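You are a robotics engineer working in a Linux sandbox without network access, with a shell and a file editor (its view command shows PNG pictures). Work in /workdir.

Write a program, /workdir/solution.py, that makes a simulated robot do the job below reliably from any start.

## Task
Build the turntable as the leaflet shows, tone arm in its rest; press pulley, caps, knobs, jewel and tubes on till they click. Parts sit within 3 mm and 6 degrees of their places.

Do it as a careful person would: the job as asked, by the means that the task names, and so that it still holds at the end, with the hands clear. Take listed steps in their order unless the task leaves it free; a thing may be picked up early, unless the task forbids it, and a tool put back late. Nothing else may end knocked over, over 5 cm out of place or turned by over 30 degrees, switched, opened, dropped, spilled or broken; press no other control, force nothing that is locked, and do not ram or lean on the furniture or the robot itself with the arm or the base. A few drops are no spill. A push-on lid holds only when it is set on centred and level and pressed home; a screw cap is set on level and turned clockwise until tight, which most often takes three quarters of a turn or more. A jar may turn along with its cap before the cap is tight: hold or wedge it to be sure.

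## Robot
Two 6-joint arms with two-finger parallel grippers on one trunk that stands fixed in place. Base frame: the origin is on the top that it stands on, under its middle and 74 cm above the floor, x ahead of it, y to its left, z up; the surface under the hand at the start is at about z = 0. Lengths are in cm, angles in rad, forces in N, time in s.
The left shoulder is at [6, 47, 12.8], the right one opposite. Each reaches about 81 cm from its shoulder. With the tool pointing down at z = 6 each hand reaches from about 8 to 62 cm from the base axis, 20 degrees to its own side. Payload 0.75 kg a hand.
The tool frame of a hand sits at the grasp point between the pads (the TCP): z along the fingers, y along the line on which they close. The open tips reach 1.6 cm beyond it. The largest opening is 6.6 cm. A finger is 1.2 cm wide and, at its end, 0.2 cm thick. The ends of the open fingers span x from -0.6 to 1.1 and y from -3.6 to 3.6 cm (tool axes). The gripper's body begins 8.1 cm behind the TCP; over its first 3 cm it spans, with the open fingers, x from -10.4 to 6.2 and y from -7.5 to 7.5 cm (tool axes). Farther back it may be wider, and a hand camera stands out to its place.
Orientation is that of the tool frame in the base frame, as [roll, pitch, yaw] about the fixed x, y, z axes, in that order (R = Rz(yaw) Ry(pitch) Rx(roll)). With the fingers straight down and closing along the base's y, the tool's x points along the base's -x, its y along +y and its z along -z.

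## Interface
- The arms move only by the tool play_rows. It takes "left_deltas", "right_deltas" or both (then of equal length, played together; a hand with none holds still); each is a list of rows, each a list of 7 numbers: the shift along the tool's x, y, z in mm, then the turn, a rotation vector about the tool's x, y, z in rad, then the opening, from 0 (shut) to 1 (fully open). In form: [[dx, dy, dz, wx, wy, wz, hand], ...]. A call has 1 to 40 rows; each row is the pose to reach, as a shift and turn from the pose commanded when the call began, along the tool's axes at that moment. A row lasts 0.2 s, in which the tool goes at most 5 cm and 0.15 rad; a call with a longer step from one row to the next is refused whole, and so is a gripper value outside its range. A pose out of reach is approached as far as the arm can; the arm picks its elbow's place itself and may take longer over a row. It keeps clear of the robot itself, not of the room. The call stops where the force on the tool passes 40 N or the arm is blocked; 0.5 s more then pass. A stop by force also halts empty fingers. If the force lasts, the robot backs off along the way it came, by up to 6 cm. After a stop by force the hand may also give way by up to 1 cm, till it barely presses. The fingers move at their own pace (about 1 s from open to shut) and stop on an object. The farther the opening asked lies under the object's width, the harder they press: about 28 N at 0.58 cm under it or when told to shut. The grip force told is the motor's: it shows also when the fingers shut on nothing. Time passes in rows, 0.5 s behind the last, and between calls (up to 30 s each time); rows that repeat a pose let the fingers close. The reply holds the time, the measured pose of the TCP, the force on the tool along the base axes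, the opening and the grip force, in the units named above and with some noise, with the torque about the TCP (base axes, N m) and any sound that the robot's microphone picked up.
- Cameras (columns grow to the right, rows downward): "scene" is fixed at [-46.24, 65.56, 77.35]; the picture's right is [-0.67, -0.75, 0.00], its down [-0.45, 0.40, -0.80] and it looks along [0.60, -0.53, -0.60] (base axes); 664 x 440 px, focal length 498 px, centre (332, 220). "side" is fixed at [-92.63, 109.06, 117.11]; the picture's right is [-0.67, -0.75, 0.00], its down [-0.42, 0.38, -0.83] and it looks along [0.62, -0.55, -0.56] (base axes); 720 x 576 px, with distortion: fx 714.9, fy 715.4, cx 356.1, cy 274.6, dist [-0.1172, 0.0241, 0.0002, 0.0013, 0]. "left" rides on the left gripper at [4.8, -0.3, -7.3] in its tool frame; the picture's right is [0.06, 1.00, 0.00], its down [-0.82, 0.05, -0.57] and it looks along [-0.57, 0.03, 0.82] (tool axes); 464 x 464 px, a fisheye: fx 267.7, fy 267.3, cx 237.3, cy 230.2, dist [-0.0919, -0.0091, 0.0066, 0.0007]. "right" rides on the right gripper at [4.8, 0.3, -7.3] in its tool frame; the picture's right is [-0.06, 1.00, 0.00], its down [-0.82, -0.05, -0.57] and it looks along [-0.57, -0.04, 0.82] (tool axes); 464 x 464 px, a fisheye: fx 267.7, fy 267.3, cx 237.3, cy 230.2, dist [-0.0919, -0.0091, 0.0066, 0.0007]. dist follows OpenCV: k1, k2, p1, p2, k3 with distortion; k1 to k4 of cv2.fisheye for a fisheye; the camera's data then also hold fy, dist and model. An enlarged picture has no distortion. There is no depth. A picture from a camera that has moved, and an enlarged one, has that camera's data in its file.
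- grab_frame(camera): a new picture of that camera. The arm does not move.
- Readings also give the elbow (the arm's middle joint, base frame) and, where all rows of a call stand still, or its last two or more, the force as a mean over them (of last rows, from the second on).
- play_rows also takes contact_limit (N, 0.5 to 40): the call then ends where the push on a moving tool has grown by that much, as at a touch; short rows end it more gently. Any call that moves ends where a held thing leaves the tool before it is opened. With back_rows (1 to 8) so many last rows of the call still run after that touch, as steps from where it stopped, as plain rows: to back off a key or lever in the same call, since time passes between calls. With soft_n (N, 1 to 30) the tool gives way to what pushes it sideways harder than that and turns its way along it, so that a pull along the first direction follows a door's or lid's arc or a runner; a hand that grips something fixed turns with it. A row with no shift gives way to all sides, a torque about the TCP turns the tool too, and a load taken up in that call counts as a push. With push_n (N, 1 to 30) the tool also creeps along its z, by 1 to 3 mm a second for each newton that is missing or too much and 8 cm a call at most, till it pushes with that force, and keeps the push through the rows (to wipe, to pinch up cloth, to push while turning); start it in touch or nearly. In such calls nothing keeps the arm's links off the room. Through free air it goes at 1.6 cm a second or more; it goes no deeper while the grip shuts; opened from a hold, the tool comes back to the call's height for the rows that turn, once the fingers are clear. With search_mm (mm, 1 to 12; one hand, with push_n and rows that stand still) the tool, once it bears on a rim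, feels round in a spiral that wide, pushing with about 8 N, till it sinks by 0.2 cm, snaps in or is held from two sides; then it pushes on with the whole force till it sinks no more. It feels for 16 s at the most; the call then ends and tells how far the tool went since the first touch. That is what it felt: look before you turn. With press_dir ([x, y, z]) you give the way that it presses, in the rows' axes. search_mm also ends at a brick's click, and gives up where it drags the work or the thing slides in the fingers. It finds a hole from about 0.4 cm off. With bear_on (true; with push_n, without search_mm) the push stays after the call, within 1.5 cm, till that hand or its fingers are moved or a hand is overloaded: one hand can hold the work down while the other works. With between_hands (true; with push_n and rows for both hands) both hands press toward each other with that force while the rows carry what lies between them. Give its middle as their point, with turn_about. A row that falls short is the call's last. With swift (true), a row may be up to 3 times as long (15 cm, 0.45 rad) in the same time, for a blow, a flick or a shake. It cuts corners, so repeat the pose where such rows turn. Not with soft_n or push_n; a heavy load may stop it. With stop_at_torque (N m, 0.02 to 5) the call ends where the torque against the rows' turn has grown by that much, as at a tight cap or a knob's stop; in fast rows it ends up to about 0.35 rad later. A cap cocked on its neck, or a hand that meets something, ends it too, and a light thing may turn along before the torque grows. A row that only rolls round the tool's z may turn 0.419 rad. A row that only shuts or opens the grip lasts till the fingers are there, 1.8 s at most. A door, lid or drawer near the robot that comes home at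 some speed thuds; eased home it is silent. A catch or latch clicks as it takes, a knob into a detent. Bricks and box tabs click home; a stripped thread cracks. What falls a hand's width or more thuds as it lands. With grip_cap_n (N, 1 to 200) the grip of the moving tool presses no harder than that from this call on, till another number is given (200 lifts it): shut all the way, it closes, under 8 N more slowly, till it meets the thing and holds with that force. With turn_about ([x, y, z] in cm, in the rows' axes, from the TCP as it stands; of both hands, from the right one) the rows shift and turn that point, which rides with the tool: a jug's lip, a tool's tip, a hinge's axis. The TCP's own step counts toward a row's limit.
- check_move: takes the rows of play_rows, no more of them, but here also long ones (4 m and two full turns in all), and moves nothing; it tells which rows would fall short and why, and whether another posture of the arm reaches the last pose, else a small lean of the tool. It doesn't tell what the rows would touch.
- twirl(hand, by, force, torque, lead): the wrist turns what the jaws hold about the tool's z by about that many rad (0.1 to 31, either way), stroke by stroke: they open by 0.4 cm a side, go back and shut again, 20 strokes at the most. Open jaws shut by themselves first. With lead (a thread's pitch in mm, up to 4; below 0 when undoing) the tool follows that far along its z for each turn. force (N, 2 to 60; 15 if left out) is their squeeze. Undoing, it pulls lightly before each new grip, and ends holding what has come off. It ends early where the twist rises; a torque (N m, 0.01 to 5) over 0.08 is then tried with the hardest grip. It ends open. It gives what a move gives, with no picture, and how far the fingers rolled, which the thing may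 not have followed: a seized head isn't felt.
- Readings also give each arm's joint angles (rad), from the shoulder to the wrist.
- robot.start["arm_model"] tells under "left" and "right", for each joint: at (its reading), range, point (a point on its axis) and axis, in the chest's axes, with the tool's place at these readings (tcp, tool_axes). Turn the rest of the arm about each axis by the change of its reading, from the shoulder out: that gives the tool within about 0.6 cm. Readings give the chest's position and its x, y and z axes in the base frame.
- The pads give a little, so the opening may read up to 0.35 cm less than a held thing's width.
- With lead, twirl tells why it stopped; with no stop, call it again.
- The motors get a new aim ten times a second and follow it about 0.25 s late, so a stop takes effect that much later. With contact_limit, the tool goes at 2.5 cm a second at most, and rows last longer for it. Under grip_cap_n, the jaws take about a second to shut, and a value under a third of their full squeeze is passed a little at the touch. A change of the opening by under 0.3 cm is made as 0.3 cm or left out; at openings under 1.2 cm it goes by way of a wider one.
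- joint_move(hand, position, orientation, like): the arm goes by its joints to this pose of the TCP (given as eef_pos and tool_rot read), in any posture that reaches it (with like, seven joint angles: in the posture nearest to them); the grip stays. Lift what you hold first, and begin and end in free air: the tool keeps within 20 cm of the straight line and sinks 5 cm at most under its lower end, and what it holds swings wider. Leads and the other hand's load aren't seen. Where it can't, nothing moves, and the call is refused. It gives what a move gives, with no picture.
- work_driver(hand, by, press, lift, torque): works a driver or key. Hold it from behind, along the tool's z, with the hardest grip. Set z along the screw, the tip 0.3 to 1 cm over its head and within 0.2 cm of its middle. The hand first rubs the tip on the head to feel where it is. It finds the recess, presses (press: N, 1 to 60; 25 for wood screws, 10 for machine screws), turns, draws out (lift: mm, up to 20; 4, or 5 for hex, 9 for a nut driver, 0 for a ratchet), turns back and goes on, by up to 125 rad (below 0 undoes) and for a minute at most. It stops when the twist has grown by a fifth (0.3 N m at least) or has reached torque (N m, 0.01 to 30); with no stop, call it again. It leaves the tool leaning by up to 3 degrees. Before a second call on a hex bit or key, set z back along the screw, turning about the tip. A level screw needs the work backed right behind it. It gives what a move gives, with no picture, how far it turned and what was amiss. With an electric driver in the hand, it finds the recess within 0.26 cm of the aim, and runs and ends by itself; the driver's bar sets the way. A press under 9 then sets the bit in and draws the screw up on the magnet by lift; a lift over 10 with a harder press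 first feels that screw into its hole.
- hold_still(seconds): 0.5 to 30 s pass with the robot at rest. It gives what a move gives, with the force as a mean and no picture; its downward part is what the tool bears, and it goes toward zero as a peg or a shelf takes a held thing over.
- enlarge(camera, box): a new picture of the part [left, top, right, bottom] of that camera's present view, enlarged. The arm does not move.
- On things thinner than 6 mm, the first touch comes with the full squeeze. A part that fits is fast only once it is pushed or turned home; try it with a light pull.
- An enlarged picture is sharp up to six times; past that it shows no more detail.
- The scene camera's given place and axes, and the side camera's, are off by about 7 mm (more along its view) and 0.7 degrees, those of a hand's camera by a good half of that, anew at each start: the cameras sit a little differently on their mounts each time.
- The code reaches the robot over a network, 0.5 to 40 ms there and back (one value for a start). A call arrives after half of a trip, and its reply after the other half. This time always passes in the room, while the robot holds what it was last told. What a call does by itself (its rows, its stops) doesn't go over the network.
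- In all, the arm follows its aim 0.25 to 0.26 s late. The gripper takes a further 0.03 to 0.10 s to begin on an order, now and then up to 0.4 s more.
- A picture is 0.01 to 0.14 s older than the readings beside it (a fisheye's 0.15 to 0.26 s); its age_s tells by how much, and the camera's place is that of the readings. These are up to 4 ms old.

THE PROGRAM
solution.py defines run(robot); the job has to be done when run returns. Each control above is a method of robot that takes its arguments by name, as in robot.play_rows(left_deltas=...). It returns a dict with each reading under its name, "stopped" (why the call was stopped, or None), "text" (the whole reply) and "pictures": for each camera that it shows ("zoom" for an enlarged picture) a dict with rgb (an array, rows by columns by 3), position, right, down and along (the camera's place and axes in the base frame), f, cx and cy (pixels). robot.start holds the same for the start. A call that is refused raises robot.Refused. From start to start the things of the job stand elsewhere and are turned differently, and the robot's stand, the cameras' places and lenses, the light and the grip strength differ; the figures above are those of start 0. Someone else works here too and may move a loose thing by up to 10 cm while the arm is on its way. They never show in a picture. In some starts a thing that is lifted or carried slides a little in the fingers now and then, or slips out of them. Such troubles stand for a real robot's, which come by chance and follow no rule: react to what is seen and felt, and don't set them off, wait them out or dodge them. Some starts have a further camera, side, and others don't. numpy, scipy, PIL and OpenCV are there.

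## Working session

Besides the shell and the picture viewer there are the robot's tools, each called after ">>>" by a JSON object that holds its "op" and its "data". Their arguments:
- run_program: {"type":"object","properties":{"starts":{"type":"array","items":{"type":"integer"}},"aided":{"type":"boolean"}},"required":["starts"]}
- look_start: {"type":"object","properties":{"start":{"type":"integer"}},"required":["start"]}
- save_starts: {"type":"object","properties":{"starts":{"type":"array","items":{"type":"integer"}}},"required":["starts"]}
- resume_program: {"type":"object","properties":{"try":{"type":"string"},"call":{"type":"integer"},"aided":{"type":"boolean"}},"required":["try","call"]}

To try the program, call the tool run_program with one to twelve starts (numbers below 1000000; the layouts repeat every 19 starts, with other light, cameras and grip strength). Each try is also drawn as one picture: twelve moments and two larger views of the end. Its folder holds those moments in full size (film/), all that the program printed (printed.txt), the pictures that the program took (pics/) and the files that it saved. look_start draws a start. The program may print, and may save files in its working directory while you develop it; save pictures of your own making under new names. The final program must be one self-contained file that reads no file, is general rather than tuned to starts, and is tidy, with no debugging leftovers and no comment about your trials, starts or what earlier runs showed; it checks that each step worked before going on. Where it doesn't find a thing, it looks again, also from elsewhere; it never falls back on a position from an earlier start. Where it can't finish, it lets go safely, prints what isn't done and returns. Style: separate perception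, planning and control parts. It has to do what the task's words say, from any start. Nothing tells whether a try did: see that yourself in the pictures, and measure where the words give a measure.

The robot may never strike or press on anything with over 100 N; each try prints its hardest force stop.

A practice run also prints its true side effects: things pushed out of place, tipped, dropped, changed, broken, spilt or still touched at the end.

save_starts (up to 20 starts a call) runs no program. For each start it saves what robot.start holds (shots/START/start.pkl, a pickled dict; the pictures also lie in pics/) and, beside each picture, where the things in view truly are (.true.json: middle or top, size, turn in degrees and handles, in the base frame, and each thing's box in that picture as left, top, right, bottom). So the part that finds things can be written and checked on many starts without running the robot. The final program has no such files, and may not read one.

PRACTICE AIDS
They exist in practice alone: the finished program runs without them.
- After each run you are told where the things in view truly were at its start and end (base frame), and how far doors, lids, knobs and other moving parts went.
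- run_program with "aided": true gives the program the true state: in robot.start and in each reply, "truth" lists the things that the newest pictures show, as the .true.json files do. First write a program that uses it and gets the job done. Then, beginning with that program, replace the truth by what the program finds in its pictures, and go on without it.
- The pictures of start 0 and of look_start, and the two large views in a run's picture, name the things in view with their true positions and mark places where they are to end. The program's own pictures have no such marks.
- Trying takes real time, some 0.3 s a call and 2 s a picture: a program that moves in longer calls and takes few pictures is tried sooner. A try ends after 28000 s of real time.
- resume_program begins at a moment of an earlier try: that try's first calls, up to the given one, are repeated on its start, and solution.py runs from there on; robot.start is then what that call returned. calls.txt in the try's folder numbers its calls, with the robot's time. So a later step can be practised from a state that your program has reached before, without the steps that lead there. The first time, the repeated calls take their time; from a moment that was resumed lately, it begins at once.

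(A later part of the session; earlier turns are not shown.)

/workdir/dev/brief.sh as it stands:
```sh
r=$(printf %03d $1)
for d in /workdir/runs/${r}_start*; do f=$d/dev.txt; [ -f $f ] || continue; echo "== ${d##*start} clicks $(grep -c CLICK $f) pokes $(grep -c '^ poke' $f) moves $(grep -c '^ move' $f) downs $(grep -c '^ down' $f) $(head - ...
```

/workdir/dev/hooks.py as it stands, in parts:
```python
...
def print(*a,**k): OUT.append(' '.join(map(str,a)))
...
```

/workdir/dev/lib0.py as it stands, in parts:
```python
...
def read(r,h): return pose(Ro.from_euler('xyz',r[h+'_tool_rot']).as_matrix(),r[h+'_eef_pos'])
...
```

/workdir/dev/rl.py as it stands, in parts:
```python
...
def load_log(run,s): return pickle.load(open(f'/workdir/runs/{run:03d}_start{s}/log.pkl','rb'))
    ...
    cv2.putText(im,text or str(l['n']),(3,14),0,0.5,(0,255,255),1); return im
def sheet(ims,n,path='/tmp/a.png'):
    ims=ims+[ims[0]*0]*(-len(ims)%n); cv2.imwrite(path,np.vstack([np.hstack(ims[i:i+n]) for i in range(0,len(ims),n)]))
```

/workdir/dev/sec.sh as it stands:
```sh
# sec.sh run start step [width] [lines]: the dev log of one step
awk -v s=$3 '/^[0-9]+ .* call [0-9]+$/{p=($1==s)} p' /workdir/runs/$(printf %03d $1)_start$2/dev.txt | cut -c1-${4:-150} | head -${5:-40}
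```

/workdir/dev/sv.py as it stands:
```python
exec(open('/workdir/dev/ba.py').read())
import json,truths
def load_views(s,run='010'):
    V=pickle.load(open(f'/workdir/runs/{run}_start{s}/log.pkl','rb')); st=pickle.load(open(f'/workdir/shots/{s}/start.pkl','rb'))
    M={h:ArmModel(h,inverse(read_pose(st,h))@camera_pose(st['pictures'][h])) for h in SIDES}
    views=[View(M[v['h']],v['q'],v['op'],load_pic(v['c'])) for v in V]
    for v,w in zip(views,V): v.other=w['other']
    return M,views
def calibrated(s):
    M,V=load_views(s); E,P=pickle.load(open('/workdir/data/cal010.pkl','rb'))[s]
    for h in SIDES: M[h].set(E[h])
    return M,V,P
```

>>> {"op": "run_program", "data": {"starts": [84,85,86,87,88,89,90,91,92,93,94,95]}}

```text
start 84: the simulator could not run this start; take another

start 85: the program ran to its end; ended at 1124 s after 543 calls; force stops 0; side effects: none; picture: runs/049_start85/film.png
truly, at the start (base frame, cm): turntable plinth middle [25.0, 12.6, 5.5], turned 4.0 degrees; motor middle [16.8, 39.0, 2.3], turned 169.0 degrees; idler wheel middle [15.3, 29.4, 0.5], turned 91.0 degrees; thrust bearing middle [27.5, 46.7, 0.6], turned -12.0 degrees; drive drum middle [20.3, 55.6, 1.3], turned -80.0 degrees; platter middle [43.3, 46.8, 1.9], turned -120.0 degrees; counterweight middle [32.8, -12.1, 0.7], turned -49.0 degrees; arm rest middle [47.0, -32.6, 2.9], turned 75.0 degrees; arm pillar middle [19.0, -10.9, 2.9], turned 36.0 degrees; capacitor middle [23.7, -46.1, 1.9], turned 169.0 degrees; tone arm middle [25.3, -33.4, 1.6], turned 142.0 degrees; motor pulley middle [43.8, -27.1, 0.7], turned 23.0 degrees; idler cap middle [49.5, -41.3, 0.6], turned -133.0 degrees; spindle cap middle [48.4, 4.1, 0.7], turned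 -44.0 degrees; lamp jewel middle [39.7, -29.9, 0.7], turned -178.0 degrees; plain knob middle [13.1, -5.0, 0.9], turned -157.0 degrees
truly, at the end (base frame, cm): turntable plinth middle [24.9, 12.4, 5.5], turned 3.0 degrees; motor middle [12.1, 12.1, 4.5], turned 104.0 degrees; idler wheel middle [13.6, 14.2, 6.5], turned -10.0 degrees; drive drum middle [17.9, 12.5, 7.0], turned -167.0 degrees; platter middle [17.9, 12.5, 8.1], turned 170.0 degrees; counterweight middle [30.5, 21.6, 11.0], turned -59.0 degrees; arm rest middle [31.3, 9.3, 7.5], turned 4.0 degrees; arm pillar middle [30.8, 18.3, 7.5], turned 56.0 degrees; capacitor middle [25.5, 21.3, 6.5], turned -97.0 degrees; tone arm middle [31.2, 12.8, 10.1], turned 5.0 degrees; motor pulley middle [12.1, 12.1, 6.5], turned 70.0 degrees; idler cap middle [13.6, 14.2, 7.5], turned -89.0 degrees; spindle cap middle [17.9, 12.5, 10.8], turned -68.0 degrees; lamp jewel middle [27.2, 3.5, 5.5], turned 156.0 degrees; plain knob middle [38.9, 9.4, 5.7], turned -123.0 degrees; plain knob middle [10.5, 3.2, 5.7], turned 37.0 degrees
The turntable is built.

start 86: the program ran to its end; ended at 1076 s after 512 calls; force stops 0; side effects: none; picture: runs/049_start86/film.png
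truly, at the start (base frame, cm): turntable plinth middle [35.0, 9.7, 5.5], turned -91.0 degrees; motor middle [11.8, 17.0, 2.3], turned -18.0 degrees; idler wheel middle [32.6, 51.1, 0.5], turned -177.0 degrees; thrust bearing middle [41.5, 52.7, 0.6], turned -170.0 degrees; drive drum middle [6.2, 29.0, 1.3], turned 7.0 degrees; platter middle [37.4, 38.4, 1.9], turned 93.0 degrees; counterweight middle [11.6, -28.4, 0.7], turned 28.0 degrees; arm rest middle [20.1, 3.9, 2.9], turned -165.0 degrees; arm pillar middle [20.5, -41.4, 2.9], turned 140.0 degrees; capacitor middle [24.8, -31.2, 1.9], turned -32.0 degrees; tone arm middle [52.5, -19.2, 1.6], turned 36.0 degrees; motor pulley middle [33.3, -16.6, 0.7], turned -76.0 degrees; idler cap middle [14.6, -6.6, 0.6], turned 40.0 degrees; spindle cap middle [19.3, -1.5, 0.7], turned 114.0 degrees; lamp jewel middle [41.9, -27.0, 0.7], turned -130.0 degrees; plain knob middle [33.5, -10.9, 0.9], turned 91.0 degrees
truly, at the end (base frame, cm): turntable plinth middle [35.0, 9.6, 5.5], turned -91.0 degrees; motor middle [35.7, 22.4, 4.5], turned -4.0 degrees; idler wheel middle [37.6, 20.7, 6.5], turned 91.0 degrees; thrust bearing middle [35.6, 16.6, 5.2], turned 98.0 degrees; drive drum middle [35.6, 16.6, 7.0], turned 22.0 degrees; platter middle [35.6, 16.7, 8.1], turned 60.0 degrees; counterweight middle [43.7, 3.2, 11.0], turned 162.0 degrees; arm rest middle [31.4, 3.5, 7.5], turned -91.0 degrees; arm pillar middle [40.4, 3.3, 7.5], turned -27.0 degrees; capacitor middle [43.8, 8.3, 6.5], turned 12.0 degrees; tone arm middle [34.9, 3.5, 10.1], turned -92.0 degrees; motor pulley middle [35.7, 22.4, 6.5], turned -92.0 degrees; idler cap middle [37.6, 20.7, 7.5], turned 24.0 degrees; spindle cap middle [35.6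, 16.6, 10.8], turned 143.0 degrees; lamp jewel middle [26.0, 8.0, 5.5], turned -71.0 degrees; plain knob middle [31.0, -4.1, 5.7], turned 74.0 degrees
The turntable is built.

start 87: the simulator could not run this start; take another

start 88: the program ran to its end; ended at 1171 s after 592 calls; force stops 0; side effects: none; picture: runs/049_start88/film.png
truly, at the start (base frame, cm): turntable plinth middle [32.8, 10.2, 5.5], turned -91.0 degrees; motor middle [12.3, 24.0, 2.3], turned 99.0 degrees; idler wheel middle [17.1, 32.8, 0.5], turned 1.0 degrees; thrust bearing middle [25.1, 42.3, 0.6], turned -21.0 degrees; drive drum middle [38.7, 53.8, 1.3], turned 55.0 degrees; platter middle [38.0, 38.5, 1.9], turned -90.0 degrees; counterweight middle [17.2, 3.8, 0.7], turned 102.0 degrees; arm rest middle [43.1, -21.1, 2.9], turned -168.0 degrees; arm pillar middle [25.3, -19.6, 2.9], turned 131.0 degrees; capacitor middle [24.2, -45.7, 1.9], turned -151.0 degrees; tone arm middle [47.3, 12.9, 1.6], turned 180.0 degrees; motor pulley middle [49.2, -1.6, 0.7], turned -137.0 degrees; idler cap middle [16.2, -31.4, 0.6], turned -47.0 degrees; spindle cap middle [40.0, -29.7, 0.7], turned -177.0 degrees; lamp jewel middle [15.4, -10.9, 0.7], turned -164.0 degrees; plain knob middle [32.4, -42.2, 0.9], turned -14.0 degrees
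truly, at the end (base frame, cm): turntable plinth middle [32.8, 10.2, 5.5], turned -91.0 degrees; motor middle [33.6, 23.0, 4.5], turned 112.0 degrees; idler wheel middle [35.5, 21.3, 6.5], turned -32.0 degrees; drive drum middle [33.4, 17.2, 7.0], turned -36.0 degrees; platter middle [33.4, 17.2, 8.1], turned -122.0 degrees; counterweight middle [41.5, 3.9, 11.0], turned 131.0 degrees; arm rest middle [29.2, 4.0, 7.5], turned -91.0 degrees; arm pillar middle [38.1, 3.9, 7.5], turned 131.0 degrees; capacitor middle [41.6, 8.9, 6.5], turned -47.0 degrees; tone arm middle [32.7, 4.0, 10.1], turned -91.0 degrees; motor pulley middle [33.6, 23.0, 6.5], turned -121.0 degrees; idler cap middle [35.5, 21.3, 7.5], turned -50.0 degrees; spindle cap middle [33.4, 17.2, 10.8], turned -104.0 degrees; lamp jewel middle [23.8, 8.6, 5.5], turned 169.0 degrees; plain knob middle [28.7, -3.5, 5.7], turned 33.0 degrees; plain knob middle [24.8, 25.3, 5.7], turned 95.0 degrees
The turntable is built.

start 89: the simulator could not run this start; take another

start 90: the program ran to its end; ended at 1173 s after 571 calls; force stops 0; side effects: none; picture: runs/049_start90/film.png
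truly, at the start (base frame, cm): turntable plinth middle [31.7, -2.1, 5.5], turned -89.0 degrees; motor middle [23.3, 18.4, 2.3], turned -179.0 degrees; idler wheel middle [14.3, 5.5, 0.5], turned -17.0 degrees; thrust bearing middle [32.3, 18.7, 0.6], turned 39.0 degrees; drive drum middle [28.4, 34.8, 1.3], turned -30.0 degrees; platter middle [48.2, 39.0, 1.9], turned 82.0 degrees; counterweight middle [32.5, -23.4, 0.7], turned 154.0 degrees; arm rest middle [43.0, -26.9, 2.9], turned -3.0 degrees; arm pillar middle [47.6, -13.8, 2.9], turned -141.0 degrees; capacitor middle [26.9, -58.2, 1.9], turned -158.0 degrees; tone arm middle [9.9, -17.1, 1.6], turned 143.0 degrees; motor pulley middle [32.3, -29.5, 0.7], turned -8.0 degrees; idler cap middle [34.9, -52.9, 0.6], turned 2.0 degrees; spindle cap middle [42.6, -42.6, 0.7], turned -36.0 degrees; lamp jewel middle [4.7, -28.9, 0.7], turned 126.0 degrees; plain knob middle [30.3, -34.7, 0.9], turned -175.0 degrees
truly, at the end (base frame, cm): turntable plinth middle [31.7, -2.2, 5.5], turned -89.0 degrees; motor middle [31.9, 10.6, 4.5], turned -178.0 degrees; idler wheel middle [34.0, 9.0, 6.5], turned -17.0 degrees; thrust bearing middle [32.1, 4.9, 5.2], turned 26.0 degrees; drive drum middle [32.1, 4.8, 7.0], turned -74.0 degrees; platter middle [32.1, 4.9, 8.1], turned 38.0 degrees; counterweight middle [40.6, -8.2, 11.0], turned 111.0 degrees; arm rest middle [28.3, -8.5, 7.5], turned 90.0 degrees; arm pillar middle [37.3, -8.2, 7.5], turned -80.0 degrees; capacitor middle [40.6, -3.2, 6.5], turned -87.0 degrees; tone arm middle [31.8, -8.4, 10.1], turned -89.0 degrees; motor pulley middle [31.9, 10.6, 6.5], turned 22.0 degrees; spindle cap middle [32.1, 4.8, 10.8], turned 26.0 degrees; lamp jewel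 middle [22.7, -4.1, 5.5], turned 126.0 degrees; plain knob middle [28.2, -16.0, 5.7], turned -145.0 degrees; plain knob middle [23.1, 12.6, 5.7], turned 152.0 degrees
The turntable is built.

start 91: the program ran to its end; ended at 1038 s after 515 calls; force stops 0; side effects: none; picture: runs/049_start91/film.png
truly, at the start (base frame, cm): turntable plinth middle [30.7, -12.9, 5.5], turned 92.0 degrees; motor middle [2.9, 25.9, 2.3], turned 86.0 degrees; idler wheel middle [13.5, 5.2, 0.5], turned -79.0 degrees; thrust bearing middle [27.5, 36.7, 0.6], turned -47.0 degrees; drive drum middle [13.4, 16.1, 1.3], turned 117.0 degrees; platter middle [38.8, 21.1, 1.9], turned -12.0 degrees; counterweight middle [21.7, -40.8, 0.7], turned -88.0 degrees; arm rest middle [45.8, -29.0, 2.9], turned -42.0 degrees; arm pillar middle [33.6, -56.2, 2.9], turned -6.0 degrees; capacitor middle [42.9, -64.6, 1.9], turned -170.0 degrees; tone arm middle [33.6, -35.0, 1.6], turned -88.0 degrees; motor pulley middle [32.0, -41.1, 0.7], turned -46.0 degrees; idler cap middle [26.8, -40.7, 0.6], turned -77.0 degrees; spindle cap middle [27.4, -54.6, 0.7], turned 123.0 degrees; lamp jewel middle [18.8, -45.9, 0.7], turned 52.0 degrees; plain knob middle [34.7, -49.3, 0.9], turned 173.0 degrees
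truly, at the end (base frame, cm): turntable plinth middle [30.7, -12.9, 5.5], turned 92.0 degrees; motor middle [30.7, -25.7, 4.5], turned -3.0 degrees; idler wheel middle [28.7, -24.2, 6.5], turned -48.0 degrees; thrust bearing middle [30.5, -20.0, 5.2], turned -60.0 degrees; drive drum middle [30.5, -20.0, 7.0], turned 73.0 degrees; platter middle [30.5, -19.9, 8.1], turned -70.0 degrees; counterweight middle [21.7, -7.0, 11.0], turned -87.0 degrees; arm rest middle [34.0, -6.6, 7.5], turned -88.0 degrees; arm pillar middle [25.0, -6.9, 7.5], turned 70.0 degrees; capacitor middle [21.9, -12.0, 6.5], turned -79.0 degrees; tone arm middle [30.5, -6.7, 10.1], turned 92.0 degrees; motor pulley middle [30.7, -25.7, 6.5], turned -60.0 degrees; idler cap middle [28.7, -24.2, 7.6], turned -2.0 degrees; spindle cap middle [30.5, -20.0, 10.8], turned -176.0 degrees; lamp jewel middle [39.7, -10.8, 5.5], turned 83.0 degrees; plain knob middle [38.4, 1.1, 5.7], turned -141.0 degrees
The turntable is built.

start 92: the program ran to its end; ended at 919 s after 461 calls; force stops 0; side effects: none; picture: runs/049_start92/film.png
truly, at the start (base frame, cm): turntable plinth middle [29.8, -5.7, 5.5], turned 10.0 degrees; motor middle [43.6, 15.0, 2.3], turned 168.0 degrees; idler wheel middle [23.0, 29.8, 0.5], turned 167.0 degrees; thrust bearing middle [19.8, 38.6, 0.6], turned 82.0 degrees; drive drum middle [40.4, 27.2, 1.3], turned -107.0 degrees; platter middle [38.4, 45.6, 1.9], turned -162.0 degrees; counterweight middle [10.1, -35.0, 0.7], turned 123.0 degrees; arm rest middle [33.9, -55.1, 2.9], turned 112.0 degrees; arm pillar middle [5.3, -12.1, 2.9], turned -112.0 degrees; capacitor middle [30.2, -34.1, 1.9], turned -80.0 degrees; tone arm middle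 [32.3, -23.9, 1.6], turned -92.0 degrees; motor pulley middle [40.2, -27.9, 0.7], turned 68.0 degrees; idler cap middle [49.3, -25.4, 0.6], turned -145.0 degrees; spindle cap middle [53.9, -37.5, 0.7], turned -104.0 degrees; lamp jewel middle [17.9, -26.0, 0.7], turned 89.0 degrees; plain knob middle [29.2, -44.1, 0.9], turned -92.0 degrees
truly, at the end (base frame, cm): turntable plinth middle [29.8, -5.8, 5.5], turned 10.0 degrees; motor middle [17.2, -7.5, 4.5], turned 72.0 degrees; thrust bearing middle [22.9, -6.6, 5.2], turned -60.0 degrees; drive drum middle [22.9, -6.6, 7.0], turned -128.0 degrees; platter middle [22.9, -6.5, 8.1], turned 117.0 degrees; counterweight middle [34.3, 4.1, 11.0], turned -48.0 degrees; arm rest middle [36.5, -8.1, 7.5], turned -169.0 degrees; arm pillar middle [34.9, 0.7, 7.5], turned -141.0 degrees; capacitor middle [29.4, 3.1, 6.5], turned -116.0 degrees; tone arm middle [35.9, -4.6, 10.1], turned 10.0 degrees; motor pulley middle [17.2, -7.5, 6.5], turned 107.0 degrees; idler cap middle [18.4, -5.4, 7.5], turned -91.0 degrees; spindle cap middle [22.9, -6.5, 10.8], turned -48.0 degrees; lamp jewel middle [33.2, -14.3, 5.5], turned 99.0 degrees; plain knob middle [44.1, -7.0, 5.7], turned -59.0 degrees; plain knob middle [16.7, -16.6, 5.7], turned 32.0 degrees
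The turntable is built.

start 93: the program ran to its end; ended at 1331 s after 639 calls; force stops 0; side effects: none; picture: runs/049_start93/film.png
truly, at the start (base frame, cm): turntable plinth middle [31.7, 7.5, 5.5], turned -95.0 degrees; motor middle [12.1, 22.2, 2.3], turned -43.0 degrees; idler wheel middle [40.3, 56.9, 0.5], turned 82.0 degrees; thrust bearing middle [14.1, 62.2, 0.6], turned -171.0 degrees; drive drum middle [22.2, 36.2, 1.3], turned 59.0 degrees; platter middle [38.6, 39.2, 1.9], turned -86.0 degrees; counterweight middle [19.4, -40.3, 0.7], turned 48.0 degrees; arm rest middle [36.9, -33.2, 2.9], turned -143.0 degrees; arm pillar middle [14.9, -34.2, 2.9], turned 102.0 degrees; capacitor middle [58.4, -22.9, 1.9], turned -48.0 degrees; tone arm middle [36.8, -17.2, 1.6], turned -96.0 degrees; motor pulley middle [24.6, -41.6, 0.7], turned 45.0 degrees; idler cap middle [11.6, -7.3, 0.6], turned -166.0 degrees; spindle cap middle [51.7, -16.7, 0.7], turned 45.0 degrees; lamp jewel middle [44.0, -32.6, 0.7], turned -40.0 degrees; plain knob middle [50.6, -39.3, 0.9], turned 111.0 degrees
truly, at the end (base frame, cm): turntable plinth middle [31.6, 7.4, 5.5], turned -96.0 degrees; motor middle [33.3, 20.2, 4.5], turned -37.0 degrees; idler wheel middle [35.1, 18.3, 6.5], turned -13.0 degrees; thrust bearing middle [32.8, 14.4, 5.2], turned 50.0 degrees; drive drum middle [32.8, 14.3, 7.0], turned 9.0 degrees; platter middle [32.8, 14.4, 8.1], turned -121.0 degrees; counterweight middle [39.8, 0.5, 11.0], turned -139.0 degrees; arm rest middle [27.6, 1.6, 7.5], turned -96.0 degrees; arm pillar middle [36.5, 0.7, 7.5], turned 8.0 degrees; capacitor middle [40.3, 5.4, 6.5], turned -25.0 degrees; tone arm middle [31.0,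 1.2, 10.1], turned -95.0 degrees; motor pulley middle [33.3, 20.2, 6.5], turned 157.0 degrees; idler cap middle [35.1, 18.3, 7.5], turned -171.0 degrees; spindle cap middle [32.8, 14.4, 10.8], turned -159.0 degrees; lamp jewel middle [22.5, 6.5, 5.5], turned -91.0 degrees; plain knob middle [22.1, -5.5, 5.7], turned -179.0 degrees
The turntable is built.

start 94: the simulator could not run this start; take another

start 95: the program ran to its end; ended at 1420 s after 656 calls; force stops 0; side effects: none; picture: runs/049_start95/film.png
truly, at the start (base frame, cm): turntable plinth middle [18.4, 12.8, 5.5], turned 90.0 degrees; motor middle [17.5, 34.6, 2.3], turned -9.0 degrees; idler wheel middle [24.7, 34.4, 0.5], turned -136.0 degrees; thrust bearing middle [28.4, 52.9, 0.6], turned -111.0 degrees; drive drum middle [19.4, 49.2, 1.3], turned 63.0 degrees; platter middle [51.3, 42.2, 1.9], turned -96.0 degrees; counterweight middle [36.0, 5.9, 0.7], turned 77.0 degrees; arm rest middle [26.9, -30.4, 2.9], turned -171.0 degrees; arm pillar middle [47.6, -10.2, 2.9], turned 26.0 degrees; capacitor middle [47.4, -2.2, 1.9], turned 170.0 degrees; tone arm middle [46.9, -41.3, 1.6], turned 18.0 degrees; motor pulley middle [22.2, -48.4, 0.7], turned 68.0 degrees; idler cap middle [39.7, -10.5, 0.6], turned -20.0 degrees; spindle cap middle [22.2, -39.1, 0.7], turned 119.0 degrees; lamp jewel middle [26.4, -35.9, 0.7], turned 146.0 degrees; plain knob middle [25.7, -7.3, 0.9], turned -2.0 degrees
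truly, at the end (base frame, cm): turntable plinth middle [18.4, 12.8, 5.5], turned 90.0 degrees; motor middle [18.0, 0.0, 4.5], turned -40.0 degrees; idler wheel middle [16.0, 1.6, 6.5], turned -152.0 degrees; thrust bearing middle [17.9, 5.7, 5.2], turned 144.0 degrees; platter middle [17.9, 5.8, 8.1], turned -172.0 degrees; counterweight middle [9.5, 18.9, 11.0], turned 137.0 degrees; arm rest middle [21.8, 19.0, 7.5], turned -90.0 degrees; arm pillar middle [12.8, 18.9, 7.5], turned -20.0 degrees; capacitor middle [9.6, 13.9, 6.5], turned -144.0 degrees; tone arm middle [18.3, 19.0, 10.1], turned 91.0 degrees; idler cap middle [16.0, 1.6, 7.5], turned 26.0 degrees; spindle cap middle [17.9, 5.8, 10.8], turned -121.0 degrees; lamp jewel middle [27.4, 14.6, 5.5], turned -124.0 degrees; plain knob middle [22.1, 26.6, 5.7], turned -123.0 degrees; plain knob middle [26.5, 26.6, 5.7], turned -117.0 degrees; plain knob middle [26.8, -2.1, 5.7], turned -23.0 degrees
The turntable is built.
```

```bash
cd /workdir; ls -d runs/049*; ls runs/049_start84 runs/049_start87 2>&1 | head; bash dev/brief.sh 49; grep -h "rss MB" runs/049*/dev.txt
```

```text
runs/049_start84
runs/049_start85
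runs/049_start86
runs/049_start87
runs/049_start88
runs/049_start89
runs/049_start90
runs/049_start91
runs/049_start92
runs/049_start93
runs/049_start94
runs/049_start95
runs/049_start84:
fault.txt
pics
printed.txt
solution.py

runs/049_start87:
fault.txt
pics
printed.txt
== 85 clicks 9 pokes 3 moves 24 downs 20 20 -> [] calls 69
 search find_again ['motor'] -> [] calls 9
== 86 clicks 10 pokes 1 moves 24 downs 20 20 -> [] calls 67
== 88 clicks 10 pokes 4 moves 26 downs 20 20 -> [] calls 64
== 90 clicks 10 pokes 2 moves 25 downs 20 20 -> [] calls 75
 search find_again ['tube'] -> [] calls 9
   ! short 400 pick ached as far as the arm can: row 8 (row 8: the arm would meet the robot's body; short by 0
tube: the right arm was stopped; trying again
   jump right 403 [-0.71, -0.85, -1.03, 0.18, 0.24, 0.59]
 search find_again ['tube'] -> [] calls 11
== 91 clicks 9 pokes 1 moves 23 downs 20 20 -> [] calls 67
== 92 clicks 10 pokes 0 moves 21 downs 20 20 -> [] calls 59
== 93 clicks 10 pokes 1 moves 27 downs 26 20 -> [] calls 67
 search find_again ['arm pillar'] -> [] calls 9
arm pillar: it is not in its place; trying again
 search find_again ['arm pillar'] -> [] calls 22
== 95 clicks 10 pokes 5 moves 29 downs 20 20 -> [] calls 58
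 search find_again ['drive drum'] -> [] calls 9
   ! 597 insert stopped in row 7 (left hand): the held thing left the tool; the commanded pose is now the  Non
counterweight: the left hand does not hold the part; trying again
   jump left 600 [-0.05, 0.45, -0.39, -0.1, 0.22, -0.01]
   jump right 607 [-0.69, -0.83, -1.79, -0.44, 0.46, 0.86]
 search find_again ['counterweight'] -> [] calls 28
counterweight: it seems to lie out of reach; trying again
 search find_again ['counterweight'] -> [] calls 12
rss MB 388
rss MB 367
rss MB 355
rss MB 353
rss MB 386
rss MB 362
rss MB 364
rss MB 350
```

```bash
cd /workdir; for r in 047_start73 047_start74 047_start76 049_start84 049_start87 049_start89 049_start94 049_start85; do echo "== $r"; ls -la --time-style=full-iso runs/$r | tail -n +4 | cut -c24-120; ls runs/$r/pics | wc -l; ls runs/$r/pics | tail -2; head -c 1500 runs/$r/fault.txt; cat runs/$r/printed.txt; done
```

```text
== 047_start73
ent  12288 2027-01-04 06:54:39.882098813 +0000 .link
ent      0 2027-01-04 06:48:35.422083441 +0000 fault.txt
ent   4096 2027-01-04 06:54:37.426098710 +0000 pics
ent      0 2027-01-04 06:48:35.033069044 +0000 printed.txt
ent 154267 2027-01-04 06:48:34.720540020 +0000 solution.py
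108
166_left.json
166_left.png
== 047_start74
ent   4096 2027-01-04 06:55:01.434099722 +0000 .link
ent      0 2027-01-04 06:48:35.794083457 +0000 fault.txt
ent   4096 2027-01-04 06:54:22.926127376 +0000 pics
ent      0 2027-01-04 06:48:35.367773313 +0000 printed.txt
ent 154267 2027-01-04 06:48:35.054158789 +0000 solution.py
98
145_left.json
145_left.png
== 047_start76
ent  12288 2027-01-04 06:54:39.878098813 +0000 .link
ent      0 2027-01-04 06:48:35.754083455 +0000 fault.txt
ent   4096 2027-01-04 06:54:39.846098812 +0000 pics
ent      0 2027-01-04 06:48:35.291929829 +0000 printed.txt
ent 154267 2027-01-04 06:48:34.973468071 +0000 solution.py
108
155_left.json
155_left.png
== 049_start84
ent  12288 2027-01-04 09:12:31.835787152 +0000 .link
ent      0 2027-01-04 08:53:07.846398615 +0000 fault.txt
ent   4096 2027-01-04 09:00:44.529272397 +0000 pics
ent      0 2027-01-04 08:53:07.497433163 +0000 printed.txt
ent 154990 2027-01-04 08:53:07.190060743 +0000 solution.py
114
210_right.json
210_right.png
== 049_start87
ent  12288 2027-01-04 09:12:31.830604748 +0000 .link
ent      0 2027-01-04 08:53:03.966398452 +0000 fault.txt
ent   4096 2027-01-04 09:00:48.853151300 +0000 pics
ent      0 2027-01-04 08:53:03.562398435 +0000 printed.txt
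ent 154990 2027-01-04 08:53:03.219760413 +0000 solution.py
130
222_right.json
222_right.png
== 049_start89
ent  12288 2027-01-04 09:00:52.818418227 +0000 .link
ent      0 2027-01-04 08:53:31.478399612 +0000 fault.txt
ent   4096 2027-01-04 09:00:52.813590833 +0000 pics
ent      0 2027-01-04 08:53:31.128042055 +0000 printed.txt
ent 154990 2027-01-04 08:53:30.831679823 +0000 solution.py
154
164_zoom.json
164_zoom.png
== 049_start94
ent  12288 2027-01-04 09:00:48.926418063 +0000 .link
ent      0 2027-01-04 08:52:34.542397211 +0000 fault.txt
ent   4096 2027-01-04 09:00:48.911739362 +0000 pics
ent      0 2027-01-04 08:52:34.072964366 +0000 printed.txt
ent 154990 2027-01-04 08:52:33.736404445 +0000 solution.py
128
226_left.json
226_left.png
== 049_start85
ent   157311 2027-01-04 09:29:32.154490746 +0000 calls.pkl
ent    11906 1970-01-01 00:00:00.000000000 +0000 calls.txt
ent     8511 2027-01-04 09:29:32.159900924 +0000 dev.txt
ent        0 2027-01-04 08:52:36.794397306 +0000 fault.txt
ent     4096 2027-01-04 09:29:55.962491750 +0000 film
ent  1561926 1970-01-01 00:00:00.000000000 +0000 film.png
ent 33114877 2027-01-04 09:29:32.150490746 +0000 log.pkl
ent    12288 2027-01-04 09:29:28.450490590 +0000 pics
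ent       23 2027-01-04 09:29:32.159900924 +0000 printed.txt
ent   154990 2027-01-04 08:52:36.065696291 +0000 solution.py
244
592_left.json
592_left.png
The turntable is built.
```

```bash
cd /workdir; grep -n "press" runs/049_start85/dev.txt | grep -v CLICK | cut -c1-330 | awk 'length>150'; echo; grep -n "press" runs/049_start91/dev.txt | grep -v CLICK | cut -c1-330 | awk 'length>130'; echo; bash dev/sec.sh 49 93 17 200 50
```

```text
17 arm pillar call 472
 move  right 0 -12 up seat [14.97, -34.32, 2.87] cost 1.26 cpu 0
 hover 0.28 [15.28, -33.81, 2.89]
 hover 0.32 [14.89, -34.43, 2.86]
  hint arm pillar t0 [15.4, -34.3, 3.0]  e0.67 c0.82 g0.86=0.75 call 477
  verdict 1 arm pillar t0 [15.4, -34.3, 2.9]  0.76 0.45 call 480
  verdict 2 arm pillar t0 [15.4, -34.3, 2.9]  0.75 0.48 call 483
 search find_again ['arm pillar'] -> [] calls 9
 move  right 0 -12 up seat [15.4, -34.34, 2.95] cost 1.26 cpu 5
 hover 0.29 [15.61, -33.79, 2.89]
 held 0.36 [-0.21, -0.03, -0.14] [-0.0, -11.0, -0.0]
 down [-0.01, -0.04, 2.41] [2.19, 2.07] [0.02, 0.1]
 held 0.22 [0.03, 0.03, 0.03] [0.0, -1.0, 0.0]
 down [-0.03, -0.01, 2.54] [2.06, 2.01, 1.96] [0.03, -0.01]
 held 0.49 [-0.36, -0.12, 0.74] [-1.0, -9.0, -0.0]
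 down [-0.01, -0.04, 2.52] [1.57, 1.18, 0.34] [0.23, -0.73]
 held 0.14 [0.01, -0.02, -0.03] [-0.0, -1.0, -0.0]
 down [-0.0, 0.01, 2.63] [1.56, 1.17, 0.22] [1.39, -1.48]
 held 0.06 [-0.04, -0.01, -0.01] [-0.0, -0.0, -0.0]
 down [0.04, 0.01, 2.65] [1.6, 1.19, -0.05] [-0.6, -0.55]
 held 0.11 [-0.16, 0.02, 0.67] [0.0, -0.0, 0.0]
 down [0.02, -0.06, 2.63] [1.55, 0.31] [-0.06, 0.04]
 press 0,0,2 (-6,4,31)  0,1,7 (10,-28,-7)  0,0,0 (4,-30,-6)  
 after 0.08 0.22 NONE
 after 0.07 0.42 NONE
 after 0.1 0.46 NONE
 after 0.06 0.36 NONE
arm pillar: it is not in its place; trying again
  hint arm pillar t90 [39.2, -2.2, 5.9]  e0.76 c0.77 g0.67=0.74 call 557
  hint arm pillar t90 [39.1, -2.4, 6.0]  e0.50 c0.68 g0.53=0.55 call 559
  verdict 1 arm pillar t90 [39.3, -2.1, 5.7]  0.75 0.33 call 565
  verdict 2 arm pillar t90 [39.2, -2.4, 6.0]  0.8 0.38 call 569
 search search_tiles ['arm pillar'] -> [] calls 18
 search find_again ['arm pillar'] -> [] calls 22
 move  left 0 105 ly relay [39.19, -2.36, 5.97] cost 5.43 cpu 13
 hover 0.85 [39.14, -2.27, 5.94]
 held 0.43 [-0.04, 0.01, 0.0] [0.0, -0.0, 0.0]
 move  right 0 -30 ly seat [7.03, 16.95, 1.3] cost 4.13 cpu 2
 hover 0.77 [7.02, 16.56, 1.29]
 held 0.67 [0.05, -0.05, -0.0] [-0.0, 0.0, -0.0]
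 down [-0.0, 0.01, 2.65] [1.61, 0.57, 0.08] [0.01, -0.02]
 press 0,3,3 (1,-2,8)  1,0,9 (3,-2,8)  1,3,0 (6,-2,12)  
 after 0.61 0.08 [0.01, -0.01, 0.12] [0.0, 1.0, -0.0]
```

```bash
cd /workdir; cat dev/at.py; ls runs/049_start93/pics | grep -E "^(47|48|49|50)[0-9]_.*png" | tr '\n' ' '
```

```text
# at.py run start:first:last:x,y,z:r[:count] ... : crops of the pictures that show a point, one row each
import sys; A=sys.argv[1:]; sys.argv=sys.argv[:1]
exec(open('/workdir/dev/rl.py').read())
ims=[]; Ls={}; N=6
for a in A[1:]:
    s,n0,n1,p,r,*c=a.split(':'); s=int(s); p=np.array(eval(p),float); c=int(c[0]) if c else N
    if s not in Ls: Ls={s:load_log(int(A[0]),s)}
    good=[]
    for l in Ls[s]:
        if int(n0)<=l['n']<=int(n1) and l['what'] in('look','zoom'):
            d=l['view']; m=ArmModel(d['h'],d['nominal']); m.set(l['errors']); cam=tool_pose(d['h'],m.true_joints(d['q']))@m.camera
            pic=load_pic(l['zoom'] if l['what']=='zoom' else d['c']); loc=apply(inverse(cam),p)
            if pic.shows(loc,10) and not hidden_by(mkworld(l['world']).things()[:1],cam[:3,3],p[None])[0]: good.append((min(pic.scale(loc),50+1e-3*pic.scale(loc)),l))
    good=sorted(sorted(good,key=lambda g:-g[0])[:c],key=lambda g:g[1]['n'])
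    ims+=[crop(l,p,float(r),230,f"{s}:{l['n']} {l['what']}") for _,l in good]
sheet(ims,N)
477_left.png 485_left.png 495_left.png 498_right.png 504_right.png 
```

```bash
cd /workdir; cat src/39_parts.py
```

```text
# =============================================================================
# Perception: telling the parts apart
# =============================================================================

# The scores from which a sighting is ...
SURE = 0.5            # believed from one view
CONVINCING = 0.46     # believed if several views agree
RECOGNISED = 0.42     # believed where the part was expected
LIKELY = 0.37         # believed if the part shows nowhere else
FAINT = 0.3           # worth another look


def is_lying(T):
    return bool(abs(T[2, 2]) < 0.5)


def resting(kind, rotation, place):
    """The pose of a part so turned that rests on the level of `place`, with its middle above that point."""
    offset = rotation @ kind.centre
    return pose(place - [offset[0], offset[1], (kind.points @ rotation[2]).min()], rotation)


def settled(kind, T):
    """A sighted pose, levelled to the nearest way in which the part can rest."""
    rotation = T[:3, :3]
    lowest = math.atan2(-rotation[2, 1], -rotation[2, 0])
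    spins = [rot_z(2 * math.pi * k / kind.turns) for k in range(kind.turns)] or [rot_z(lowest)]
    up = max((spin @ rest[2] for spin in spins for rest in kind.rests), key=lambda up: up @ rotation[2])
    rotation = turn_between(rotation @ up, UP) @ rotation
    if not kind.turns and abs(up[2]) < 0.9:
        rotation = rotation @ rot_z(lowest)
    return pose(apply(T, kind.centre) - rotation @ kind.centre, rotation)


def is_propped(kind, T):
    """Whether a pose is clearly none in which the part can rest by itself."""
    return bool(np.linalg.norm(difference(settled(kind, T), T)[3:5]) > min(0.14, 0.5 / kind.extent))


def postures(kind, ways_up):
    """The turns that a part may have with these ways up."""
    count = max(24, 12 * round(kind.extent / 1.7)) if kind.turns else 24
    headings = [rot_z(2 * math.pi * k / count) for k in range(count)]
    on_end = headings[:count // kind.turns if kind.turns else 1]
    return [(kind, heading @ up) for up in ways_up for heading in (on_end if abs(up[2, 2]) > 0.999 else headings)]


def as_packed(kinds):
    """The postures in which parts come in the kit."""
    return [posture for kind in kinds for posture in postures(kind, [LYING if kind is TUBE else UPRIGHT])]


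def as_fallen(kinds):
    return [posture for kind in kinds for posture in postures(kind, kind.rests)]


def as_propped(kinds):
    return [posture for kind in kinds for posture in postures(kind, kind.leanings)]


@dataclass
class Sighting:
    part: Part
    edges: float       # how well the outline, the colours and the bare ground about it bear it out, each 0 to 1
    colours: float
    ground: float

    @property
    def score(self):
        return self.edges ** 0.5 * self.colours ** 0.3 * self.ground ** 0.2


class Closeup:
    """An enlarged part of a view, in which parts are looked for. `others` are solids that may hide them."""

    def __init__(self, view, picture, others):
        self.view, self.picture, self.screens = view, picture, view.screens(others)
        self.camera = view.camera
        self.hues = view.hues(picture)
        self._suits = {}
        self.free = 1 - self.covered([solid for solid in others if solid.slim])
        self.over_deck = self.covered([solid for solid in others if not solid.slim])

    def covered(self, solids):
        """How far each pixel shows any of the solids, 0 to 1."""
        far = apply(self.camera, 90.0 * self.picture.grid(4))
        taken = hidden_by(solids, self.camera[:3, 3], far.reshape(-1, 3)).reshape(far.shape[:2])
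        return cv2.resize(taken.astype(np.float32), tuple(self.picture.size))

    def unlike(self, paint):
        middle, spread = PAINTS[paint]
        return (((self.hues - np.float32(middle)) / np.float32(spread)) ** 2).sum(2)

    def suits(self, paint):
        """How well each pixel that shows no other part suits a paint, 0 to 1. The deck must not pass for orange."""
        if paint not in self._suits:
            self._suits[paint] = self.free / (1 + (self.unlike(paint) / 6) ** 2)
            if paint == "orange":
                self._suits[paint] *= 1 - self.over_deck * np.clip((self.unlike(paint) - self.unlike("wood") + 3) / 3, 0, 1)
        return self._suits[paint]

    def marks(self, kind, T):
        """The part's painted points that show, and not just edge on, when it is at T in the camera's frame;
        with their paints."""
        points, paints = kind.marks(is_lying(self.camera @ T))
        shown = showing(self.picture, T, points, self.screens)
        for aside in ((1, 0, 0), (-0.5, 0.87, 0), (-0.5, -0.87, 0)):
            shown &= ~hidden_by(kind.solids, apply(inverse(T), 0.25 * T[2, 3] * np.array(aside)), points)
        return [(points[i], paints[i]) for i in np.flatnonzero(shown)]

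    def lay(self, kind, rotation, through, level):
        """The pose of a part resting on `level` whose middle shows in line with the point `through`."""
        eye = self.camera[:3, 3]
        height = apply(resting(kind, rotation, UP * level), kind.centre)[2]
        place = plane_hits(eye, unit(through - eye), height)
        return resting(kind, rotation, np.array([place[0], place[1], level]))

    def try_out(self, kind, rotation, through, level, reach):
        """Slides one posture over the picture within `reach` cm. Returns the score and where it suits best."""
        T = inverse(self.camera) @ self.lay(kind, rotation, through, level)
        marks = [(point, self.suits(paint)) for point, paint in self.marks(kind, T)]
        score, T = sweep(self.picture, kind.solids, T, reach * self.picture.scale(T[:3, 3]), self.screens, 3, marks)
        return score, Part(kind, self.lay(kind, rotation, apply(self.camera @ T, kind.centre), level))

    def refine(self, part):
        """Fits a part closely and judges the fit."""
        kind, back, propped = part.kind, inverse(self.camera), is_propped(part.kind, part.pose)
        rise, slant = (1.0, 15.0) if propped else (0.25, 6.0) if part.level else (0.15, 0.7)
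        prior = in_axes(back[:3, :3], firmness((0.6, 0.6, rise), (slant, slant, 8.0)))
        fit = fit_edges([self.picture], kind.solids, back @ part.pose, prior, self.screens, (14,) * propped + (12, 8, 5, 3, 2))
        whole = len(edges_in(self.picture, kind.solids, fit.pose)[0])
        in_picture = self.picture.shows(apply(fit.pose, kind.points)).mean() * fit.count / max(whole, 1)
        marks = self.marks(kind, fit.pose)
        colours = np.mean([self.value(self.suits(paint), apply(fit.pose, point)) for point, paint in marks] or [0.5])
        edges = fit.support * min(1.0, in_picture / 0.6) / (0.7 if kind.polished and is_lying(part.pose) else 1.0)
        found = self.camera @ fit.pose
        found = Part(kind, found if propped and is_propped(kind, found) else settled(kind, found))
        return Sighting(found, edges, float(colours), self.ground_about(kind, fit.pose, part.level))

    def value(self, image, point):
        u, v = np.round(self.picture.project(point)).astype(int)
        return image[v, u]

    def ground_about(self, kind, T, level):
        """The share of bare ground in a ring round the part's outline. The black platter counts for half."""
        outline = np.zeros(self.hues.shape[:2], np.uint8)
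        for solid in kind.solids:
            corners = self.picture.project(apply(T, solid.surface(0.4)))
            cv2.fillConvexPoly(outline, cv2.convexHull(corners.clip(-2000, 2000).astype(np.int32)), 1)
        away = cv2.distanceTransform(1 - outline, cv2.DIST_L2, 3) / self.picture.scale(T[:3, 3])
        ring = np.argwhere((away > 0.2) & (away < 0.45))[::7]
        points = plane_hits(self.camera[:3, 3], self.picture.rays(ring[:, ::-1]) @ self.camera[:3, :3].T, level + 0.1)
        v, u = ring[showing(self.picture, inverse(self.camera), points, self.screens)].T
        on_platter = abs(level - MAT_HEIGHT) < 0.8 or level > DECK_HEIGHT + 3.5
        ground = self.suits("black") / 2 if on_platter else np.maximum(self.suits("table"), self.suits("wood"))
        return float(ground[v, u].mean()) if len(v) else 0.3

    def recognise(self, options, through, reach, level, most=7):
        """Sightings of parts in any of these postures about the point `through`. At `most` so many are fitted closely."""
        tries = [self.try_out(kind, rotation, through, level, reach) for kind, rotation in options]
        chosen, each = [], most if len({kind for kind, _ in options}) == 1 else 3
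        for _, part in sorted(tries, key=lambda entry: -entry[0]):
            if len(chosen) < most and sum(other.kind is part.kind for other in chosen) < each:
                chosen.append(part)
        return [self.refine(part) for part in chosen]

    def confirm(self, part, reach):
        """The sighting of a part that is expected within `reach` cm of its place."""
        slid = self.try_out(part.kind, part.pose[:3, :3], part.centre, part.level, reach)[1]
        starts = [slid, part] if np.linalg.norm(slid.centre - part.centre) > 0.5 else [slid]
        return best_first(map(self.refine, starts))[0]


def best_first(sightings):
    return sorted(sightings, key=lambda sighting: -sighting.score)


class Inquiry:
    """Works out from several closeups what a thing that has been glimpsed is, and how it lies."""

    def __init__(self, world, glimpsed):
        self.world, self.glimpsed = world, glimpsed
        self.closeups = []
        self.guesses = {}      # for each part that it may be, the sightings in all the closeups

    def add(self, closeup):
        for part, sightings in self.guesses.items():
            sightings.append(closeup.confirm(part, 0.6))
        self.closeups.append(closeup)
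        kind = self.glimpsed.kind
        self.guess(closeup, as_fallen([kind]) + [(kind, self.glimpsed.pose[:3, :3])])
        self.guess(closeup, as_packed(other for other in KINDS if 0.0 < abs(other.extent - kind.extent) < 0.6))

    def allow_for_props(self):
        """Also considers that the part may lean on something, or balance on its edge."""
        for closeup in self.closeups:
            self.guess(closeup, as_propped([self.glimpsed.kind]))

    def guess(self, closeup, options):
        fresh, glimpsed = [], self.glimpsed
        reach = 1.2 + 0.3 * glimpsed.kind.extent
        for sighting in best_first(closeup.recognise(options, glimpsed.centre, reach, glimpsed.level, 50)):
            part = sighting.part
            if len(fresh) < 6 and not any(map(part.lies_like, fresh)) and self.world.has_room_for(part):
                fresh.append(part)
                self.guesses[part] = [sighting if each is closeup else each.confirm(part, 0.6) for each in self.closeups]

    def verdict(self):
        """The likeliest part, its mean score, and its lead over any other kind or posture.
        As a propped part has the freedom to fit almost anything a little, it has to fit better."""
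        scores = {part: np.mean([sighting.score for sighting in sightings]) * self.world.trust_in(part)
                  - 0.1 * is_propped(part.kind, part.pose) for part, sightings in self.guesses.items()}
        if not scores:
            return None, 0.0, 0.0
        best = max(scores, key=scores.get)
        rival = max((score for part, score in scores.items() if not part.lies_like(best)), default=0.0)
        return Part(best.kind, best.pose, confirmed=True), scores[best], scores[best] - rival


@dataclass
class Spot:
    """Something in a view that is not bare table and not a known thing."""
    point: np.ndarray
    radius: float
    whole: bool        # it lies free of the picture's rim and of the known things


def unexplained_spots(view, world, others):
    """`others` are the solids that are known to stand about."""
    hits = view.table_hits(height=1.0)
    eye = view.camera[:3, 3]
    searched = view.clear & inside(hits, world.table, 2.5) & ~view.covered(others, 4)
    searched &= unit(eye - hits)[..., 2] > 0.55
    odd = cv2.morphologyEx((view.odd & searched).astype(np.uint8), cv2.MORPH_OPEN, disc(1))
    count, labels = cv2.connectedComponents(cv2.morphologyEx(odd, cv2.MORPH_CLOSE, disc(3)))
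    rim, spots = widened(~searched, 2), []
    for label in range(1, count):
        patch = labels == label
        rays = unit(hits[patch] - eye)
        middle = plane_hits(eye, unit(rays.mean(0)), 1.0)
        distance = np.linalg.norm(middle - eye)
        radius = np.linalg.norm(rays - unit(middle - eye), axis=1).max() * distance
        inner = cv2.distanceTransform((patch & ~rim).astype(np.uint8), cv2.DIST_L2, 3) * distance / view.picture.focal[0]
        if inner.max() > 0.45 and radius < 13:
            spots.append(Spot(middle, radius, not (patch & rim).any()))
    return spots


def absent_parts(view, world, scenery):
    """The loose parts in whose places the view shows bare table. `scenery(part)` gives all the other solids."""
    absent, eye = [], view.camera[:3, 3]
    for part in world.loose:
        points = apply(part.pose, part.kind.points[::3])[None]
        if (part.level == 0.0 and unit(eye - part.centre)[2] > 0.7 and view.sample(view.clear, points).min() > 0.9
                and view.sample(view.odd, points).mean() < 0.1 and not hidden_by(scenery(part), eye, points[0]).any()):
            absent.append(part)
    return absent


def sight_held(view, load):
    """Fits a held part, which may have slid down or swung in the fingers. Returns its pose in the tool, and the fit."""
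    to_camera = inverse(view.model.camera)
    prior = in_axes(to_camera[:3, :3], firmness((0.2, 0.08, 0.12), (1.0, 2.5, 1.0)))
    down = view.model.camera[:3, :3] @ view.camera[2, :3] * -1.0
    options = []
    for slide, swing in itertools.product((0.0, 0.35, 0.7), (0.0, 0.2, -0.2)):
        start = to_camera @ pose(PINCH + slide * down, rot_y(swing)) @ pose(-PINCH) @ load.pose
        fit = fit_edges([view.picture], load.kind.solids, start, prior, [view.hand], (8, 6, 4, 3, 2, 2))
        unlikely = 0.06 * bool(slide or swing) + 0.8 * np.linalg.norm((fit.pose - start)[:3, 3])
        options.append((fit.support - unlikely, fit))
    best = max(options, key=lambda option: option[0])[1]
    return view.model.camera @ best.pose, best


def showing_through(picture, solids, T, screens, cover):
    """How clearly those edges of `solids` at T show that the screen `cover` ought to hide, 0 to 1."""
    points, tangents = edges_in(picture, solids, T, screens, pitch=2.0, most=5000)
    covered = ~showing(picture, T, points, [cover])
    if covered.sum() < 4:
        return 0.0
    offsets, clarity = picture.find_edges(*picture.trace(apply(T, points[covered]), tangents[covered] @ T[:3, :3].T), 2)
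    return float(np.mean(clarity * np.exp(-(offsets / 1.2) ** 2)))


def sight_fitted(view, picture, world, seat):
    """Looks for a part on its seat. Returns its step from home in the base frame, or None if it is not there."""
    back = inverse(view.camera)
    others = PLINTH + [solid for other in world.filled if other is not seat for solid in other.solids]
    plinth = sight_seat(view, others, world.plinth, seat, [view.hand])[0]
    home, screens = plinth @ seat.pose, view.screens(moved(others, plinth))
    beneath = [solid for solid in others if solid.slim and math.dist(solid.centre[:2], seat.place) < 4.0]
    prior = in_axes(back[:3, :3], firmness((0.04, 0.04, 0.5), (2.0, 2.0, 3.0)))
    best, least = None, 0.17
    for height in np.arange(0.0, seat.depth + 0.4, 0.8):
        fit = fit_edges([picture], seat.kind.solids, back @ shifted(home, UP * height), prior, screens, (12, 8, 6, 4, 3, 2))
        score = fit.support - showing_through(picture, beneath, back @ plinth, screens, (seat.kind.solids, fit.pose))
        if score > least and fit.count > 15:
            best, least = difference(view.camera @ fit.pose, home), max(score + 0.1, 0.35)
    return best
```

```bash
cd /workdir; python3 - <<'E'
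exec(open('/workdir/dev/rl.py').read())
L=load_log(49,93)
ims=[]
for l in L:
    if l['what']=='look' and 472<=l['n']<=520:
        d=l['view']; im=cv2.imdecode(d['c']['png'],1)
        print(l['n'],l.get('phase'),d['h'],np.degrees(d['q']).round(0))
        cv2.putText(im,str(l['n']),(5,20),0,.7,(0,0,255),2); ims.append(im)
ims=ims[:8]
while len(ims)<8: ims.append(ims[0]*0)
cv2.imwrite('/tmp/a.png',np.vstack([np.hstack(ims[:4]),np.hstack(ims[4:8])]))
E
```

```text
474 pick right [ 54. -24. 141.   3.  76.  -2.]
476 search right [ 53. -10.  82.   3. 123.   1.]
479 search right [ 51.   5. 108.   3. 103.   2.]
482 search right [ 51. -15. 121.   3.  93.   1.]
485 pick right [ 53. -23. 141.   3.  75.  -3.]
491 insert right [ 52.  41.  51.  14.  84. 120.]
497 insert right [ 51.  41.  51.  15.  84. 119.]
505 insert right [ 51.  41.  51.  14.  84. 119.]
512 insert right [ 51.  41.  51.  14.  84. 119.]
519 insert right [ 51.  41.  51.  14.  84. 119.]
```

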